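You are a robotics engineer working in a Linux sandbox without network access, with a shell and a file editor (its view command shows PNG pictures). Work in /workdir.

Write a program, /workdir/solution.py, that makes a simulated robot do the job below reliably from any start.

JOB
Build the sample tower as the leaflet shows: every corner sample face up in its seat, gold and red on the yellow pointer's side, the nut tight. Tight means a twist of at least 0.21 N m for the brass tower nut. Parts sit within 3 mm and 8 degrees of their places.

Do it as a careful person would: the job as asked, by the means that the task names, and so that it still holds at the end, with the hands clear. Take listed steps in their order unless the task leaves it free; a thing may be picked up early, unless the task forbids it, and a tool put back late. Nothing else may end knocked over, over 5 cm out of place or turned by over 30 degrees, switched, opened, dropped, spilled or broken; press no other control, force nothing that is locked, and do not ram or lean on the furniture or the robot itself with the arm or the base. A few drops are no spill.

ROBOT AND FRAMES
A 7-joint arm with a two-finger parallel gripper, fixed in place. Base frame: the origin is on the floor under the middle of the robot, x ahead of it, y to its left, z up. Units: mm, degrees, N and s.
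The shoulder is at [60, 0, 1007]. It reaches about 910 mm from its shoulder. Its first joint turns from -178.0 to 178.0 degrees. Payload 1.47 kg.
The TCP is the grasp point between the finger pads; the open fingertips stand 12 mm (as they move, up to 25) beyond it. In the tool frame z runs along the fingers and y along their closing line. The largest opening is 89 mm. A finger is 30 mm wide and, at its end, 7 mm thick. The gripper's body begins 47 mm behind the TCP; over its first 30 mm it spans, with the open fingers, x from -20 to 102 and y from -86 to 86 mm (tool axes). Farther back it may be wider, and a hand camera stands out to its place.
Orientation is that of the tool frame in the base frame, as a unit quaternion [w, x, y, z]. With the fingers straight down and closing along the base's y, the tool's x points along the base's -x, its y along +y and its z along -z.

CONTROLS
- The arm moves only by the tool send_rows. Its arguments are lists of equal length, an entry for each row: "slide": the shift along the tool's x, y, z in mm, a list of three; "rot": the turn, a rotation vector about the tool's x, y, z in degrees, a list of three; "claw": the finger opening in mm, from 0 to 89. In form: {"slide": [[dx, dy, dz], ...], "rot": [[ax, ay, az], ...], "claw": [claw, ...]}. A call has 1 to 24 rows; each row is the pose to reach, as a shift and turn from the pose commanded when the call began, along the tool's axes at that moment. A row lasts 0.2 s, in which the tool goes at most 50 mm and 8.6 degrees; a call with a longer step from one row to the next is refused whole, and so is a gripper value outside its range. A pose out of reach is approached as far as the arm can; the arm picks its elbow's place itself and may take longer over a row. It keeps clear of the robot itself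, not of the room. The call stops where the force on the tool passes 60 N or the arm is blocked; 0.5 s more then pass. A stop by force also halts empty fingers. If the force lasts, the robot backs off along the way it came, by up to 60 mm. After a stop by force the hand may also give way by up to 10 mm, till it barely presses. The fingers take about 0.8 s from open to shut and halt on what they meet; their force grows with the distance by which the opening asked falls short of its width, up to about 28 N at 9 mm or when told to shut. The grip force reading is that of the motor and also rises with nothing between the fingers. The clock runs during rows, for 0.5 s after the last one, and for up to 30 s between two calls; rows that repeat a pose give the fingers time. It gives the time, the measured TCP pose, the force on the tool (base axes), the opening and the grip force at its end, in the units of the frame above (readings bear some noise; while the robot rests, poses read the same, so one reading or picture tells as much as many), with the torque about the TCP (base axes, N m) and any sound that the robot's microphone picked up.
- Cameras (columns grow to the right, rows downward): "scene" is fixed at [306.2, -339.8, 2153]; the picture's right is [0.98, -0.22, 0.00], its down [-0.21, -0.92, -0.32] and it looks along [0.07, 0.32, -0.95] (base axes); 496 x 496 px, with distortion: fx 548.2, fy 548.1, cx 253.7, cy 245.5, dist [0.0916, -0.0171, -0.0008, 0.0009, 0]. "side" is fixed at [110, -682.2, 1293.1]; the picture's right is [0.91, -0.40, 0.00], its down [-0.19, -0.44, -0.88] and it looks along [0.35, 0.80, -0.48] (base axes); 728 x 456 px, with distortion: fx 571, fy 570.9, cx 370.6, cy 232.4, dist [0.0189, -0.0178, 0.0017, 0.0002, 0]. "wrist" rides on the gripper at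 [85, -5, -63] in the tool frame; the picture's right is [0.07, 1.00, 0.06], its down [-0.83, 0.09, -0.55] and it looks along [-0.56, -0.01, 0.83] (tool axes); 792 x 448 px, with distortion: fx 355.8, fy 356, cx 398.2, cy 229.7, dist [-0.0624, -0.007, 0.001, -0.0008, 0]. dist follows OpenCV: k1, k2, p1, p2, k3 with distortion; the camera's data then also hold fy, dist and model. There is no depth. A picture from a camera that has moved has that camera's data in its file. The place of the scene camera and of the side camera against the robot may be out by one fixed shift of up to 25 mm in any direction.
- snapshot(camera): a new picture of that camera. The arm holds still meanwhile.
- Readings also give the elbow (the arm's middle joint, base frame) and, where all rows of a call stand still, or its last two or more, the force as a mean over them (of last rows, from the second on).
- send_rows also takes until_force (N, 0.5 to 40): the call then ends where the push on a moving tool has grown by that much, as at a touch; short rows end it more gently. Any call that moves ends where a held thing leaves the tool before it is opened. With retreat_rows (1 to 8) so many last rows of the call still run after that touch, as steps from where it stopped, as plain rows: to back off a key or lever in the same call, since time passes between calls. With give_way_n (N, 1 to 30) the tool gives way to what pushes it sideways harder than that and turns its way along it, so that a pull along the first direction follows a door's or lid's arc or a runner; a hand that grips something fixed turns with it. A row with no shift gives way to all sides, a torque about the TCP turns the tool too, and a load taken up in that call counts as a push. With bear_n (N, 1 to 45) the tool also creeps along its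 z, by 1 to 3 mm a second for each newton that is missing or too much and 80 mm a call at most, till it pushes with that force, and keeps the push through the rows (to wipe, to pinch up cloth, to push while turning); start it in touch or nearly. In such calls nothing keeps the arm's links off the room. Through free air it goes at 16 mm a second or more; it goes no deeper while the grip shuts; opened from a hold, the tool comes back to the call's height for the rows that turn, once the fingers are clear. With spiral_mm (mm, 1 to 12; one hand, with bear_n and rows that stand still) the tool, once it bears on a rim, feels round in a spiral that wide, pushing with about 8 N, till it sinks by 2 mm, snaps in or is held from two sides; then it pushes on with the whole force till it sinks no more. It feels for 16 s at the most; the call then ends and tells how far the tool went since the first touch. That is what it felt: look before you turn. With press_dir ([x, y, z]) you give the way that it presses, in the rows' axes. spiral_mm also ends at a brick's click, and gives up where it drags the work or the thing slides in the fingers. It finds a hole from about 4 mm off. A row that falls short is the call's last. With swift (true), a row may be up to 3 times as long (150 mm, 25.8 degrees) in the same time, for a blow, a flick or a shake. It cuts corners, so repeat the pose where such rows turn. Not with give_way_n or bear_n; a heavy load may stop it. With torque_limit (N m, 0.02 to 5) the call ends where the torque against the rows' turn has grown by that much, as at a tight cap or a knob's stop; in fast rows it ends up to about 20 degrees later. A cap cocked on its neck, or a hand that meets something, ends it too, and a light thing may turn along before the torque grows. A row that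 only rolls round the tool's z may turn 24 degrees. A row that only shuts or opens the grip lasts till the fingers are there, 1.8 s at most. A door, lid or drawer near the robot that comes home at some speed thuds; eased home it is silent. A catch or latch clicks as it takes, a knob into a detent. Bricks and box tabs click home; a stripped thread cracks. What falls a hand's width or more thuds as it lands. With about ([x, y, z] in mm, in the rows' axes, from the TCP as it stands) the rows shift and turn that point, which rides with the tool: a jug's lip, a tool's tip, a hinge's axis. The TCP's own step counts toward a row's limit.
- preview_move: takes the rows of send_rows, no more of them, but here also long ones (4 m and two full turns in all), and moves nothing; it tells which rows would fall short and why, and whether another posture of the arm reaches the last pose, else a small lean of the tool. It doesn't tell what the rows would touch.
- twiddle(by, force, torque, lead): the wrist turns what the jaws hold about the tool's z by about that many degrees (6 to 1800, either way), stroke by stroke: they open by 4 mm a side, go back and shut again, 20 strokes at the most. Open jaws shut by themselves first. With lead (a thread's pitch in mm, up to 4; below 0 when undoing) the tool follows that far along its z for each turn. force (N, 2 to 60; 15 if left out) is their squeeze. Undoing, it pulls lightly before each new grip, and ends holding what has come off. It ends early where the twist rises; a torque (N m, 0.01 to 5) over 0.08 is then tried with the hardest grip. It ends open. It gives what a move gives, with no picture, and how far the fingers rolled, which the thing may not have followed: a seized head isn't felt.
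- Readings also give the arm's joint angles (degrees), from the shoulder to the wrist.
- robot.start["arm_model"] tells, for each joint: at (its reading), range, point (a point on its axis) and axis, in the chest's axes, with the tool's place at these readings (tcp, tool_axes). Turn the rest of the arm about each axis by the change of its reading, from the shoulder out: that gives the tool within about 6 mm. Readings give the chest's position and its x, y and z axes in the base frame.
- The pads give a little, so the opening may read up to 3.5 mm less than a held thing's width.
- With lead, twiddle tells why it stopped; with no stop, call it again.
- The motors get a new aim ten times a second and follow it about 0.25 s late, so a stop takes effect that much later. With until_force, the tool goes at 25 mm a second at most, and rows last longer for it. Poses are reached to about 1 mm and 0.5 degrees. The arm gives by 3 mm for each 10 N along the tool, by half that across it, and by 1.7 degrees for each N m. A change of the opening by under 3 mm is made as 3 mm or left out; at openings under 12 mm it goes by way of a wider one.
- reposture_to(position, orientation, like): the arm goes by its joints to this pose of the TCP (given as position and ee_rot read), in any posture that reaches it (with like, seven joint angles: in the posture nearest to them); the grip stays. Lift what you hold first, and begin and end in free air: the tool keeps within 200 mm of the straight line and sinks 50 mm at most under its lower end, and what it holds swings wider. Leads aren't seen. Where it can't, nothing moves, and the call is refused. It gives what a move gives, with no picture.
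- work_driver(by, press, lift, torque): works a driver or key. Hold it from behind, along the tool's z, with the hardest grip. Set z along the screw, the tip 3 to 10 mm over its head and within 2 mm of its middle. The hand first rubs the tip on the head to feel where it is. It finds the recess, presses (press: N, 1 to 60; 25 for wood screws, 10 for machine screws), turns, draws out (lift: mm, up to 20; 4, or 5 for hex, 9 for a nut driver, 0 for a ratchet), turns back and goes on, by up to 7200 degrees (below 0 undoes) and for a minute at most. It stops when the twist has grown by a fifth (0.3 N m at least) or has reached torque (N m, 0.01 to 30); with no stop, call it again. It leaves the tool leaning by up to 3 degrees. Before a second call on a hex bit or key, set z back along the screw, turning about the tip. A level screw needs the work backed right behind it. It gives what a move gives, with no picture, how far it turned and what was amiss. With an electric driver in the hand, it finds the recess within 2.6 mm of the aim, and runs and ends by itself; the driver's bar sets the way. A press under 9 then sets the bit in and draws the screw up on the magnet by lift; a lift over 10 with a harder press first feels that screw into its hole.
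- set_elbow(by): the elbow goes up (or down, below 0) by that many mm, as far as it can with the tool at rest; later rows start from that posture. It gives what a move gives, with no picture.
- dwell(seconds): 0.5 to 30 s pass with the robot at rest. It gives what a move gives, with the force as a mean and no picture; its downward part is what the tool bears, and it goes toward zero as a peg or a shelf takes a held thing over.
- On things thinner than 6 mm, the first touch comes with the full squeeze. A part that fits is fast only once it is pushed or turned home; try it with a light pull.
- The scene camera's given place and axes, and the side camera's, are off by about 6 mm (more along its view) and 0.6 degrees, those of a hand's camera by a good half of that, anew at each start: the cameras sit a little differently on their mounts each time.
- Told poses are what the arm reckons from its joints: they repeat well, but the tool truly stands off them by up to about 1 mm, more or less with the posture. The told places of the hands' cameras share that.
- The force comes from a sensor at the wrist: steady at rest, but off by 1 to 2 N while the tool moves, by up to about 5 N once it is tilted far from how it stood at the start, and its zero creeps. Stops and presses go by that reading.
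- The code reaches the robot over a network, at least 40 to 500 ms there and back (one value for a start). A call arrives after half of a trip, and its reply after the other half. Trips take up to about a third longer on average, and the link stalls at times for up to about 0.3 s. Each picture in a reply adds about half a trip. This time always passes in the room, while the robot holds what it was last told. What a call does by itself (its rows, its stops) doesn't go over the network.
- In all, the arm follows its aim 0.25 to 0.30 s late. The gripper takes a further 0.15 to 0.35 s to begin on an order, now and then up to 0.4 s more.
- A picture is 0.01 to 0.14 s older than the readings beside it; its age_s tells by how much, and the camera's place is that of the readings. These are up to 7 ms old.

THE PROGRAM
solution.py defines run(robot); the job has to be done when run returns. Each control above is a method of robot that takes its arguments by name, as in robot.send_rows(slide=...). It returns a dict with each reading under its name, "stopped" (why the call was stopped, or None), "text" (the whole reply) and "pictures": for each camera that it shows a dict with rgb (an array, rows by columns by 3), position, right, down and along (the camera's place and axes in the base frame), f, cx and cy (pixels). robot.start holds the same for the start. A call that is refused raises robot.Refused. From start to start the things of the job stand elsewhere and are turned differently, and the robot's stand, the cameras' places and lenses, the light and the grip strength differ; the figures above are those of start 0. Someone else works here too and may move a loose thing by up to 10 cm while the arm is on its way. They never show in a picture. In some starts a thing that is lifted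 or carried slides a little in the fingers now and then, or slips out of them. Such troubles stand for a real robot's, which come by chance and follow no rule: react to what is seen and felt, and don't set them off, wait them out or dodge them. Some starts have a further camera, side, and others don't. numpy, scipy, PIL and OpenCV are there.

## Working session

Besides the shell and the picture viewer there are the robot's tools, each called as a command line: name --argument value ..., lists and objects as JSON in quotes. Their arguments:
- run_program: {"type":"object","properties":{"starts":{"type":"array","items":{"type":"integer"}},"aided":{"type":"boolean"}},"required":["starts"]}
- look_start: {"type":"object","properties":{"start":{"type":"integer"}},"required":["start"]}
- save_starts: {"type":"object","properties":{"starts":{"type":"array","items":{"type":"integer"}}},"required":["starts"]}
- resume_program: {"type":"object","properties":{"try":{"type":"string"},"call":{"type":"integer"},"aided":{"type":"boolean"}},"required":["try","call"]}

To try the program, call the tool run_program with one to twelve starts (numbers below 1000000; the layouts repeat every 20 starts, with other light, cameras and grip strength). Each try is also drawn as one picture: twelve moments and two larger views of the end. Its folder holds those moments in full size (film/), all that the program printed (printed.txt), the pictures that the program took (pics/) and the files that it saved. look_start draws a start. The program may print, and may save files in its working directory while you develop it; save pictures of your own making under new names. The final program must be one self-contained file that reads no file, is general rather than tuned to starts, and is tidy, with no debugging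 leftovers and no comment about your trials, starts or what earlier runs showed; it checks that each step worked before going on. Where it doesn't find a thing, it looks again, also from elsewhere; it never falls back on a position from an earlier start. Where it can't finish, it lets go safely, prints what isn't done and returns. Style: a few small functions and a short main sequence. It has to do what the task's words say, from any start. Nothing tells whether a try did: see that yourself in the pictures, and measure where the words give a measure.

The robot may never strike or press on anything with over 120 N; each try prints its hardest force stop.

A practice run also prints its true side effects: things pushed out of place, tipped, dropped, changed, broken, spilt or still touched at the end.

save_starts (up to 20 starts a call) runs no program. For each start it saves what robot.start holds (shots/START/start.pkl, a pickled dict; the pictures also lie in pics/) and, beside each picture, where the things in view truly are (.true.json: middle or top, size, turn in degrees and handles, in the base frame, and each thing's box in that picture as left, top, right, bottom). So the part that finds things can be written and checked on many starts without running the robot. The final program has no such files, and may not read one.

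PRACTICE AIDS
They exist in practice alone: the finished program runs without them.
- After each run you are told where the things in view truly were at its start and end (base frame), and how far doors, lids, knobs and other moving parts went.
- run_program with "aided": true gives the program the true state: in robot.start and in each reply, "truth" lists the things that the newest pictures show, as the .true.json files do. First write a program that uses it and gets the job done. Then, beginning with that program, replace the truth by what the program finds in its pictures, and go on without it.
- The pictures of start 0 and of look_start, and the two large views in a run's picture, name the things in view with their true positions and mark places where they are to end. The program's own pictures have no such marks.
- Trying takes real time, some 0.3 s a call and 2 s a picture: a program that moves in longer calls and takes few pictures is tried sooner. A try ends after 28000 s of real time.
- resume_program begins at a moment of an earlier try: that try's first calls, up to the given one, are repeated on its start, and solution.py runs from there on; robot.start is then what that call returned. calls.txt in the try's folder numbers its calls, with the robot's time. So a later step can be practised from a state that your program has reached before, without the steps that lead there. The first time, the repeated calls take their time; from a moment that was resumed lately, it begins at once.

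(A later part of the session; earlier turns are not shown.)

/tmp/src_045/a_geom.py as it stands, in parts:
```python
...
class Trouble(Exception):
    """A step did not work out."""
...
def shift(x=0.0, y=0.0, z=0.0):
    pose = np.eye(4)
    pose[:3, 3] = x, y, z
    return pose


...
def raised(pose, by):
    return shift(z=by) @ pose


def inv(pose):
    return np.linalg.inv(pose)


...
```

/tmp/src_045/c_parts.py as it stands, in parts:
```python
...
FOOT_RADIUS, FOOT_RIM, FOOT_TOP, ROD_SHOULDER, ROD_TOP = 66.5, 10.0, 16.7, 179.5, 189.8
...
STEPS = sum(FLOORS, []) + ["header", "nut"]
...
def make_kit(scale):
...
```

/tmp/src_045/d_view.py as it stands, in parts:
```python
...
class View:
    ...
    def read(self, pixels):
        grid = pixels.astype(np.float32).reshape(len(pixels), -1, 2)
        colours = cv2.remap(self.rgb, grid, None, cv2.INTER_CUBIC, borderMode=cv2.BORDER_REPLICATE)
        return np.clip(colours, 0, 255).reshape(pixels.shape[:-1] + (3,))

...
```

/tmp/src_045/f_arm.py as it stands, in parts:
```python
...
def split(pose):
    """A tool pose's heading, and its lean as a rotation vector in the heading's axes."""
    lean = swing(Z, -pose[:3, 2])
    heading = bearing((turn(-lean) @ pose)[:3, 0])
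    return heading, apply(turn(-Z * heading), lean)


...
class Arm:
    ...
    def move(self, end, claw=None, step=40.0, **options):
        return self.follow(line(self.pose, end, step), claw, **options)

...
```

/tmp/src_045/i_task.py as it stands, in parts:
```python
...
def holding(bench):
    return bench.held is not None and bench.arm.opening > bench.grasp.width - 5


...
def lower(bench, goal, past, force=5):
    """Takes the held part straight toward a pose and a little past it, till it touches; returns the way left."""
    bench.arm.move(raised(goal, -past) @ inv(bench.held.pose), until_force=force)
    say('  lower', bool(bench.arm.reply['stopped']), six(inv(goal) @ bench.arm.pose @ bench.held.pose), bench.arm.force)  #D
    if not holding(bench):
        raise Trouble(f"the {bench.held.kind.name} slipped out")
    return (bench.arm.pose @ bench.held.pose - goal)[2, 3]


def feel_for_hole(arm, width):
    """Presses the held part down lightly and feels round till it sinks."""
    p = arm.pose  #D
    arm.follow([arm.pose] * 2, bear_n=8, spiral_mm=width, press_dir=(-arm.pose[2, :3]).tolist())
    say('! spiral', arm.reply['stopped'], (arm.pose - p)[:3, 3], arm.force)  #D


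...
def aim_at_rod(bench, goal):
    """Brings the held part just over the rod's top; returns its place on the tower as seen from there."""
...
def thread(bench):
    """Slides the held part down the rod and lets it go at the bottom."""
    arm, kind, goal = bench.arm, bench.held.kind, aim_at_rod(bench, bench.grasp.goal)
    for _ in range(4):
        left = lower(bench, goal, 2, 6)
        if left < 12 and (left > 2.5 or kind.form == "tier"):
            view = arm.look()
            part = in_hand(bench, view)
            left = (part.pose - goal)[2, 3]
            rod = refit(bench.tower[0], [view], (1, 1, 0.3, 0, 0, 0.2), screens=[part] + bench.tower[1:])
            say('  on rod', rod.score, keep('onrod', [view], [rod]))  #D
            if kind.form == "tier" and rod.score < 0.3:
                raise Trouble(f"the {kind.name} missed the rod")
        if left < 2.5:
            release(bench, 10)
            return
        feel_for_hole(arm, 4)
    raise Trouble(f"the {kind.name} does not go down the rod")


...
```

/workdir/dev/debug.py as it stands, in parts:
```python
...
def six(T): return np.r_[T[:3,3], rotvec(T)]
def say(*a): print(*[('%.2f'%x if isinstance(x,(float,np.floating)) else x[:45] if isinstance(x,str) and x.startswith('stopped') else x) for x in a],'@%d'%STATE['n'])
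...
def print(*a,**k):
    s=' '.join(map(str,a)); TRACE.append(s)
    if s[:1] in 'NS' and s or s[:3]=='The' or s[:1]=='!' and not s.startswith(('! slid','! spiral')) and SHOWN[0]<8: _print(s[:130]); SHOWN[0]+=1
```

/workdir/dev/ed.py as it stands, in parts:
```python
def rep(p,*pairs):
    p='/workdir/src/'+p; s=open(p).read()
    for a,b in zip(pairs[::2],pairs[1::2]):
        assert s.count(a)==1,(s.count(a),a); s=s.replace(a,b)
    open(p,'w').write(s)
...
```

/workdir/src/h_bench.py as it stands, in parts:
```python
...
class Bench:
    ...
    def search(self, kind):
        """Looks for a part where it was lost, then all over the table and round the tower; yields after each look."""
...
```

```bash
cd /workdir && cat src/c_parts.py | head -120; cat > dev/t41.py <<'E'
import glob,re,sys
exec(open('dev/common.py').read())
kit=make_kit(1.0)
H={}; h=FOOT_TOP
for i,n in enumerate(STEPS):
    if kit[n].form!='sample': H[i]=h; h+=kit[n].height
print(H,kit['foot'].height,ROD_SHOULDER)
rows=[]
for f in sorted(glob.glob('runs/0[234]*/trace.txt')):
    L=open(f).read().split('\n'); name=None; cnt=0
    for i,l in enumerate(L):
        m=re.match(r'(?:! weak )?([a-z ]+) at \[',l)
        if m:
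            name=m.group(1)
            if 'tier' in name: cnt={'l':1,'m':2,'s':3}[name[0]]
        if l.startswith('! spiral'):
            a=re.search(r'\[([^\]]*)\]',L[i-1]); 
            if not L[i-1].startswith('  lower'): print(f,name,L[i-3:i+2]); continue
            left=float(a.group(1).split()[2])
            idx=[k for k,n in enumerate(STEPS) if n==name]; idx=idx[min(cnt,len(idx)-1)]
            rows.append((round(H[idx]+left),round(left),name,f[5:17],l[9:100]))
rows.sort()
print(len(rows),[r[0] for r in rows])
for r in rows:
    if r[0]>178 or r[1]<30: print(*r)
E
python3 dev/t41.py | cut -c1-600
```

```text
# ---------------------------------------------------------------- the kit (sizes before scaling)

STACK_STEP = 22.8                      # height of a sleeve, and of a tier with its hub
PLATE, FENCE_TOP, HUB = 5.7, 4.6, 12.3
FOOT_RADIUS, FOOT_RIM, FOOT_TOP, ROD_SHOULDER, ROD_TOP = 66.5, 10.0, 16.7, 179.5, 189.8
HEADER_HEIGHT, NUT_HEIGHT, PITCH = 26.5, 14.4, 1.5
TIGHT = 0.21                           # N m
SIZES = ("large", "medium", "small")
# a tier's half side, fence length and stop corner; a sample's leg length, width and height
TIERS = {"large": (81.4, 44.4, 58.45), "medium": (66.2, 36.4, 46.95), "small": (51.9, 28.4, 36.5)}
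SAMPLES = {"large": (68.6, 22.6, 17.0), "medium": (55.2, 18.9, 16.0), "small": (41.9, 15.1, 15.1)}
SEAT_TURNS = {"white": 180, "blue": 90, "red": 0, "gold": 270}     # from the corner left of the pointer
FLOORS = [["sleeve", f"{size} tier"] + [f"{size} {colour} sample" for colour in SEAT_TURNS] for size in SIZES]
STEPS = sum(FLOORS, []) + ["header", "nut"]
OTHER_RESTS = {"sleeve": [Y * 90], "header": [X * 90, X * 180], "nut": [X * 90, X * 180],
               "sample": [X * -90, Y * 90, X * 180]}


def tier_lofts(half, fence_length, block):
    fence = mitre([(0, 0), (2.6, 0), (2.6, 3.0), (1.8, 4.2), (-0.2, FENCE_TOP)], half, fence_length)[0]
    stop = [np.c_[rectangle(block - 13.25, block - cut, block - 13.25, block - cut), [z] * 4]
            for cut, z in ((0, 0), (0, 2.5), (1.25, FENCE_TOP))]
    seats = [([apply(shift(z=PLATE) @ turn(Z * angle), ring) for ring in rings], False)
             for angle in SEAT_TURNS.values() for rings in (fence, stop)]
    return [prism(square(half), 0, PLATE), prism(square(HUB), PLATE, STACK_STEP),
            prism(square(5.0), 0, STACK_STEP, hole=True)] + seats


def sample_lofts(length, w, h):
    moulding = [(0, 0), (w - 3.8, 0), (w - 3.8, 5.4), (w, 5.4), (w, 0.71 * h), (0.82 * w, 0.86 * h),
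                (0.5 * w, 0.83 * h), (0.27 * w, 0.98 * h), (0.1 * w, h), (0, 0.89 * h)]
    return [mitre(moulding, length / 2, length)]


def foot_lofts():
    """The foot, its pointer along x, the square rod and the stud."""
    return [prism(circle(FOOT_RADIUS, 72), 0, FOOT_RIM), prism(np.array([(59, -14.7), (95.5, 0), (59, 14.7)]), 0, 12.3),
            prism(square(4.75), FOOT_TOP, ROD_SHOULDER), prism(circle(3.4, 16), ROD_SHOULDER, ROD_TOP)]


class Kind:
    """A kind of part: its form, colour, size class, and the turn after which it looks the same."""

    def __init__(self, form, colour, period, lofts, scale, size=None):
        self.form, self.colour, self.period, self.scale, self.size = form, colour, period, scale, size
        self.name = " ".join(word for word in (size, colour if form == "sample" else None, form) if word)
        lofts = [([ring * scale for ring in rings], hole) for rings, hole in lofts]
        self.shape, self.blob = Shape(lofts, 3.0 if form in ("tier", "foot") else 2.0), Shape(lofts[:1])
        self.height = self.shape.corners[:, 2].max()
        self.box = np.array([(self.blob.corners.min(0), self.blob.corners.max(0))])
        self.radius = np.linalg.norm(self.blob.corners[:, :2], axis=1).max()
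        self.rests = [(np.eye(4), period)] + [(self.laid(turn(way)), 360) for way in OTHER_RESTS.get(form, ())]
        self.twins = [np.eye(4)] + [shift(z=self.height) @ turn(X * 180)] * (form == "sleeve")

    def laid(self, attitude):
        corners = apply(attitude, self.blob.corners)
        return shift(*-(corners.min(0) + corners.max(0))[:2] / 2, -corners[:, 2].min()) @ attitude

    def alike(self, a, b, distance, angle):
        """Whether two poses of this kind of part are much the same, allowing for its symmetry."""
        change, middle = inv(a) @ b, Z * self.height / 2
        lean = min(tilt(change), 180 - tilt(change)) if self.form == "sleeve" else tilt(change)
        twist = abs(wrap(bearing(change[:2, 0]), self.period)) if self.period else 0
        return np.linalg.norm(apply(change, middle) - middle) < distance and max(lean, twist) < angle


def make_kit(scale):
    nut = [np.c_[circle(r), [z] * 36] for r, z in ((14.8, 0), (14.8, 12.8), (13.8, NUT_HEIGHT))]
    sleeve = [prism(circle(12.3), 0, STACK_STEP), prism(circle(6.95), 0, STACK_STEP, hole=True)]
    header = [prism(rectangle(-34, 34, -10.35, 10.35), 0, HEADER_HEIGHT), prism(square(5), 0, HEADER_HEIGHT, hole=True)]
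    kinds = [Kind("foot", "slate", 0, foot_lofts(), scale), Kind("sleeve", "black", 0, sleeve, scale),
             Kind("header", "green", 180, header, scale), Kind("nut", "brass", 0, [(nut, False)], scale)]
    for size in SIZES:
        kinds.append(Kind("tier", "wood", 90, tier_lofts(*TIERS[size]), scale, size))
        kinds += [Kind("sample", colour, 360, sample_lofts(*SAMPLES[size]), scale, size) for colour in SEAT_TURNS]
    return {kind.name: kind for kind in kinds}


{0: 16.7, 1: np.float64(39.5), 6: np.float64(62.3), 7: np.float64(85.1), 12: np.float64(107.89999999999999), 13: np.float64(130.7), 18: np.float64(153.5), 19: np.float64(180.0)} 189.8 179.5
runs/022_start7/trace.txt sleeve ['  lower True [-0.5 -0.5  4.5 -0.2  0.  -0.1] [0.9 1.1 0.2] @61', '! slid sleeve [-2.2 -0.1 -2.7 -0.  -6.4 -0. ] 0.85 22.40 #24 @62', '  on rod 0.67 #25 @62', '! spiral stopped in row 2: it sank and bears again, or [ 0.  -0.6 -2.6] [1.1 0.1 0.3] @63', '  lower True [ 1.2 -2.2  0.3  4.9  2.1 -0.3] [ 0.7 -1.2  0.6] @64']
runs/044_start801/trace.txt sleeve ['  lower True [-0.8  0.7  8.9 -0.1  0.   0.2] [ 1.   3.3 -0.8] @71', '  inhand [-0.   0.   0.3 -0.   0.  -0. ] 0.66 24.80 #24 @72', '  on rod 0.73 #25 @72', '! spiral stopped in row 2: it sank and bears again, or [-1.4  0.1 -8.2] [0.1 2.5 0.2] @73', '  lower True [-1.2  0.1  1.1  0.4 -0.3 -0.8] [-0.1  0.6  0. ] @74']
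111 [32, 37, 50, 55, 59, 61, 66, 66, 74, 80, 84, 86, 93, 103, 107, 110, 126, 133, 143, 146, 152, 155, 175, 175, 175, 176, 176, 176, 176, 176, 176, 176, 176, 176, 176, 176, 176, 177, 177, 177, 177, 178, 178, 178, 178, 178, 178, 178, 178, 178, 178, 178, 178, 178, 178, 179, 179, 179, 179, 179, 179, 179, 179, 179, 179, 179, 180, 180, 180, 180, 180, 180, 180, 180, 180, 181, 181, 181, 181, 181, 181, 181, 181, 181, 181, 181, 181, 182, 182, 182, 182, 182, 182, 183, 183, 184, 185, 185, 185, 186, 186, 186, 186, 187, 187, 188, 189, 189, 189, 189, 190]
32 15 sleeve 039_start414 stopped in row 2: it sank and bears again, or [ -1.4  -0.4 -14.7] [-0.3 -0.1 -0.4] @75
37 20 sleeve 029_start216 None [  0.6  -0.6 -20.2] [-5.3 -8.4  9.5] @64
66 26 large tier 022_start10/ stopped in row 2: it sank and bears again, or [ -3.3   0.8 -25.3] [ 0.7  2.4 -0.2] @88
66 27 large tier 040_start511 stopped in row 2: it sank and bears again, or [ -1.3  -1.  -26.3] [-0.8  0.6  0.5] @101
84 22 sleeve 029_start216 stopped in row 2: it sank and bears again, or [ -0.7   0.  -21.5] [ 0.  -0.4  0.5] @253
86 24 sleeve 039_start403 None [ -4.    2.  -24.7] [ 0.2 -0.5  7.8] @318
107 22 medium tier 029_start217 None [  0.3   0.4 -20.9] [-7.7 -1.7  9.3] @239
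178 24 header 043_start706 stopped in row 2: it sank and bears again, or [ -0.3  -0.3 -24.7] [ 0.2 -0.1  0.5] @545
178 25 header 022_start2/t stopped in row 2: it sank and bears again, or [ -0.5  -0.1 -25.4] [0.9 0.1 0.8] @899
178 25 header 036_start309 stopped in row 2: it sank and bears again, or [ -1.1  -0.4 -25.2] [ 0.2 -0.3  0.9] @567
179 26 header 022_start12/ stopped in row 2: it sank and bears again, or [  0.   -0.3 -25. ] [-0.6 -0.1  1.2] @515
179 48 small tier 022_start19/ None [ -1.3   0.2 -48.5] [-0.5  1.   8. ] @396
179 48 small tier 044_start815 stopped in row 2: it sank and bears again, or [ -0.8  -0.6 -46.9] [1.1 1.8 0.1] @415
179 71 sleeve 036_start315 stopped in row 2: it sank and bears again, or [  0.3   1.9 -70.7] [-0.7 -0.7  1.3] @389
179 94 medium tier 036_start309 None [ -0.2   0.4 -80.5] [-4.9 -0.6  0.8] @236
179 94 medium tier 043_start715 None [ -0.8   0.5 -80. ] [-2.  -0.4  0.2] @259
179 117 sleeve 044_start815 None [ -2.    2.5 -80.4] [-0.9  0.  -0.5] @223
179 140 large tier 039_start400 None [  0.   -0.1 -79.5] [ 0.5 -0.2 -1.2] @90
179 140 large tier 044_start815 None [  0.   -0.1 -78.5] [-2.7 -2.9 -0.1] @95
179 162 sleeve 039_start400 None [  0.7  -0.6 -79.5] [ 0.1 -0.2 -0.4] @61
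179 162 sleeve 041_start600 None [  0.1   0.1 -79.9] [-0.4  0.4  0.2] @63
180 49 small tier 022_start10/ stopped in row 2: it sank and bears again, or [ -1.2   1.  -48.5] [-0.1 -0.9  0.1] @437
180 49 small tier 039_start408 stopped in row 2: it sank and bears again, or [ -1.1   0.2 -47.9] [ 1.9  2.9 -0.7] @420
180 49 small tier 041_start617 stopped in row 2: it sank and bears again, or [ -1.1   0.5 -48.1] [ 1.2 -1.5  0.2] @446
180 72 sleeve 040_start510 stopped in row 2: it sank and bears again, or [ -0.1  -0.7 -72. ] [-0.1  0.3  0.8] @437
180 118 sleeve 044_start813 None [  0.7  -3.2 -80.2] [-0.1  0.2 -0.1] @207
180 140 large tier 043_start714 None [  0.   -0.3 -80.5] [-0.2 -0.5 -0.5] @111
180 163 sleeve 029_start200 None [  0.1  -0.2 -79.5] [-1.5 -2.1  1.1] @75
180 163 sleeve 043_start715 None [ -0.1   1.  -79.9] [-0.1  0.5  0.2] @59
180 163 sleeve 044_start815 None [ -1.8   1.7 -80.4] [-1.6 -0.1  0. ] @68
181 50 small tier 022_start8/t stopped in row 2: it sank and bears again, or [ -1.6   0.7 -50.3] [ 0.5 -0.2  1.5] @379
181 73 sleeve 022_start8/t stopped in row 2: it sank and bears again, or [ -0.9   0.6 -73.2] [ 0.5 -0.4  1.7] @353
181 73 sleeve 036_start310 stopped in row 2: it sank and bears again, or [ -1.2   0.8 -72.7] [ 0.3  0.1 -0.1] @364
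181 73 sleeve 039_start408 stopped in row 2: it sank and bears again, or [ -0.3   0.  -72.5] [0.3 1.  0.4] @394
181 73 sleeve 041_start617 stopped in row 2: it sank and bears again, or [ -1.7  -0.4 -72.1] [0.3 0.8 0.3] @417
181 96 medium tier 022_start8/t None [ -0.8  -0.3 -80.3] [ 0.1 -0.2  0.1] @230
181 96 medium tier 040_start519 None [ -0.4   0.  -80.2] [-0.5  0.2 -1.2] @241
181 118 sleeve 036_start306 None [ -0.5  -0.8 -79.7] [-0.1  0.  -0.1] @209
181 119 sleeve 022_start10/ None [ -0.2   0.2 -79.6] [-0.1 -0.4 -0.6] @212
181 119 sleeve 022_start6/t None [  0.1   0.3 -80. ] [-1.8 -1.1  0. ] @209
181 119 sleeve 039_start413 None [ -0.3   0.  -79.6] [-0.6  0.1 -0.1] @252
181 142 large tier 036_start306 None [ -1.2   0.9 -80.8] [-1.8  1.  -2. ] @85
182 75 sleeve 041_start608 stopped in row 2: it sank and bears again, or [ -1.7   2.4 -74.6] [-0.3 -0.3  1.7] @423
182 119 sleeve 041_start613 None [ -0.1  -0.4 -80.5] [-0.2 -0.2 -0.2] @211
182 120 sleeve 029_start208 None [ -0.1  -0.1 -79.6] [ 0.4  0.1 -0.4] @271
182 120 sleeve 036_start317 None [ -1.3   0.2 -78.8] [-0.3 -0.9 -1.3] @236
182 120 sleeve 040_start510 None [ -2.1   0.3 -81.5] [ 0.3 -0.1 -0.9] @261
182 120 sleeve 043_start702 None [ -0.9   0.2 -79.5] [3.8 0.7 0.2] @255
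183 166 sleeve 039_start413 None [  0.6  -1.6 -80.6] [-0.5  0.1  0.1] @71
183 166 sleeve 044_start813 None [  0.   -0.2 -79.3] [-0.1 -0.1  0. ] @62
184 144 large tier 029_start208 None [  0.1  -0.2 -79.6] [-2.5  0.4 -2.9] @88
185 123 sleeve 040_start502 None [  0.2  -0.2 -80.1] [ 0.  -0.3  0.3] @261
185 168 sleeve 022_start10/ None [ -1.2   0.6 -80.1] [0.5 2.2 0.4] @64
185 168 sleeve 029_start208 None [ -0.9  -0.5 -80.3] [ 1.9 -3.   0.3] @64
186 146 large tier 036_start302 None [ -0.1  -0.2 -80. ] [-1.9 -0.1 -1.7] @121
186 169 sleeve 043_start712 None [ -0.5   0.5 -80. ] [-0.3  0.2  0.2] @76
186 170 sleeve 040_start512 None [ -0.3   0.8 -80.2] [-0.1  0.3  0.2] @67
186 170 sleeve 044_start808 None [  0.4   3.6 -80. ] [ 0.   0.  -0.2] @63
187 148 large tier 039_start402 None [ -0.3  -0.7 -79.8] [ 0.4 -0.6 -1.7] @108
187 170 sleeve 039_start402 None [ -0.5  -0.1 -80.6] [ 0.2 -0.4  0.5] @62
188 8 nut 041_start600 None [-0.2  0.2 -0.1] [ 0.6 -0.1  8.6] @544
189 9 nut 022_start19/ None [ 0.6 -0.2 -2.1] [-2.1 -3.5 10.4] @538
189 9 nut 022_start3/t None [ 3.2 -0.4 -0.1] [-0.4  3.5  6.6] @514
189 9 nut 022_start9/t None [ 2.3 -3.3 -1.9] [3.  4.5 5.3] @562
189 9 nut 044_start804 None [-2.7  0.9  0.7] [8.9 1.1 6.7] @710
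190 10 nut 022_start12/ None [ 1.4 -3.5 -1.2] [0.3 4.  4.9] @538
```

```bash
cd /workdir && python3 - <<'E'
import sys; sys.path.insert(0,'dev')
from ed import *
rep('i_task.py','''    """Takes the held part straight toward a pose and a little past it, till it touches; returns the way left."""
    bench.arm.move(raised(goal, -past) @ inv(bench.held.pose), until_force=force)
    say('  lower', bool(bench.arm.reply['stopped']), six(inv(goal) @ bench.arm.pose @ bench.held.pose), bench.arm.force)  #D
    if not holding(bench):
        raise Trouble(f"the {bench.held.kind.name} slipped out")
    return (bench.arm.pose @ bench.held.pose - goal)[2, 3]
''','''    """Takes the held part toward a pose and a little past it, till it barely touches; returns the way left."""
    arm, aim = bench.arm, raised(goal, -past) @ inv(bench.held.pose)
    stopped = arm.move(aim, until_force=force)["stopped"]
    say('  lower', bool(stopped), six(inv(goal) @ arm.pose @ bench.held.pose), arm.force)  #D
    give = (arm.pose - aim)[:3, 3]
    if past > 0 and not stopped and give[2] > 1:    # a part let go under pressure can jolt the tower
        arm.move(shift(*give) @ arm.pose)
        say('  unload', give, six(inv(goal) @ arm.pose @ bench.held.pose), arm.force)  #D
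    if not holding(bench):
        raise Trouble(f"the {bench.held.kind.name} slipped out")
    return (arm.pose @ bench.held.pose - goal)[2, 3]
''','''    """Slides the held part down the rod and lets it go at the bottom."""
    arm, kind, goal = bench.arm, bench.held.kind, aim_at_rod(bench, bench.grasp.goal)
    for _ in range(4):
        left = lower(bench, goal, 2, 6)
''','''    """Slides the held part down the rod, feeling for the hole if it stays stuck, and lets it go at the bottom."""
    arm, kind, goal, left = bench.arm, bench.held.kind, aim_at_rod(bench, bench.grasp.goal), np.inf
    for _ in range(7):
        before, left = left, lower(bench, goal, 2, 6)
''','''            return
        feel_for_hole(arm, 4)
''','''            return
        if left > before - 2:
            feel_for_hole(arm, 4)
''')
E
dev/build.sh; rm -rf /tmp/src_055; cp -r src /tmp/src_055
```

```text
(no output)
```

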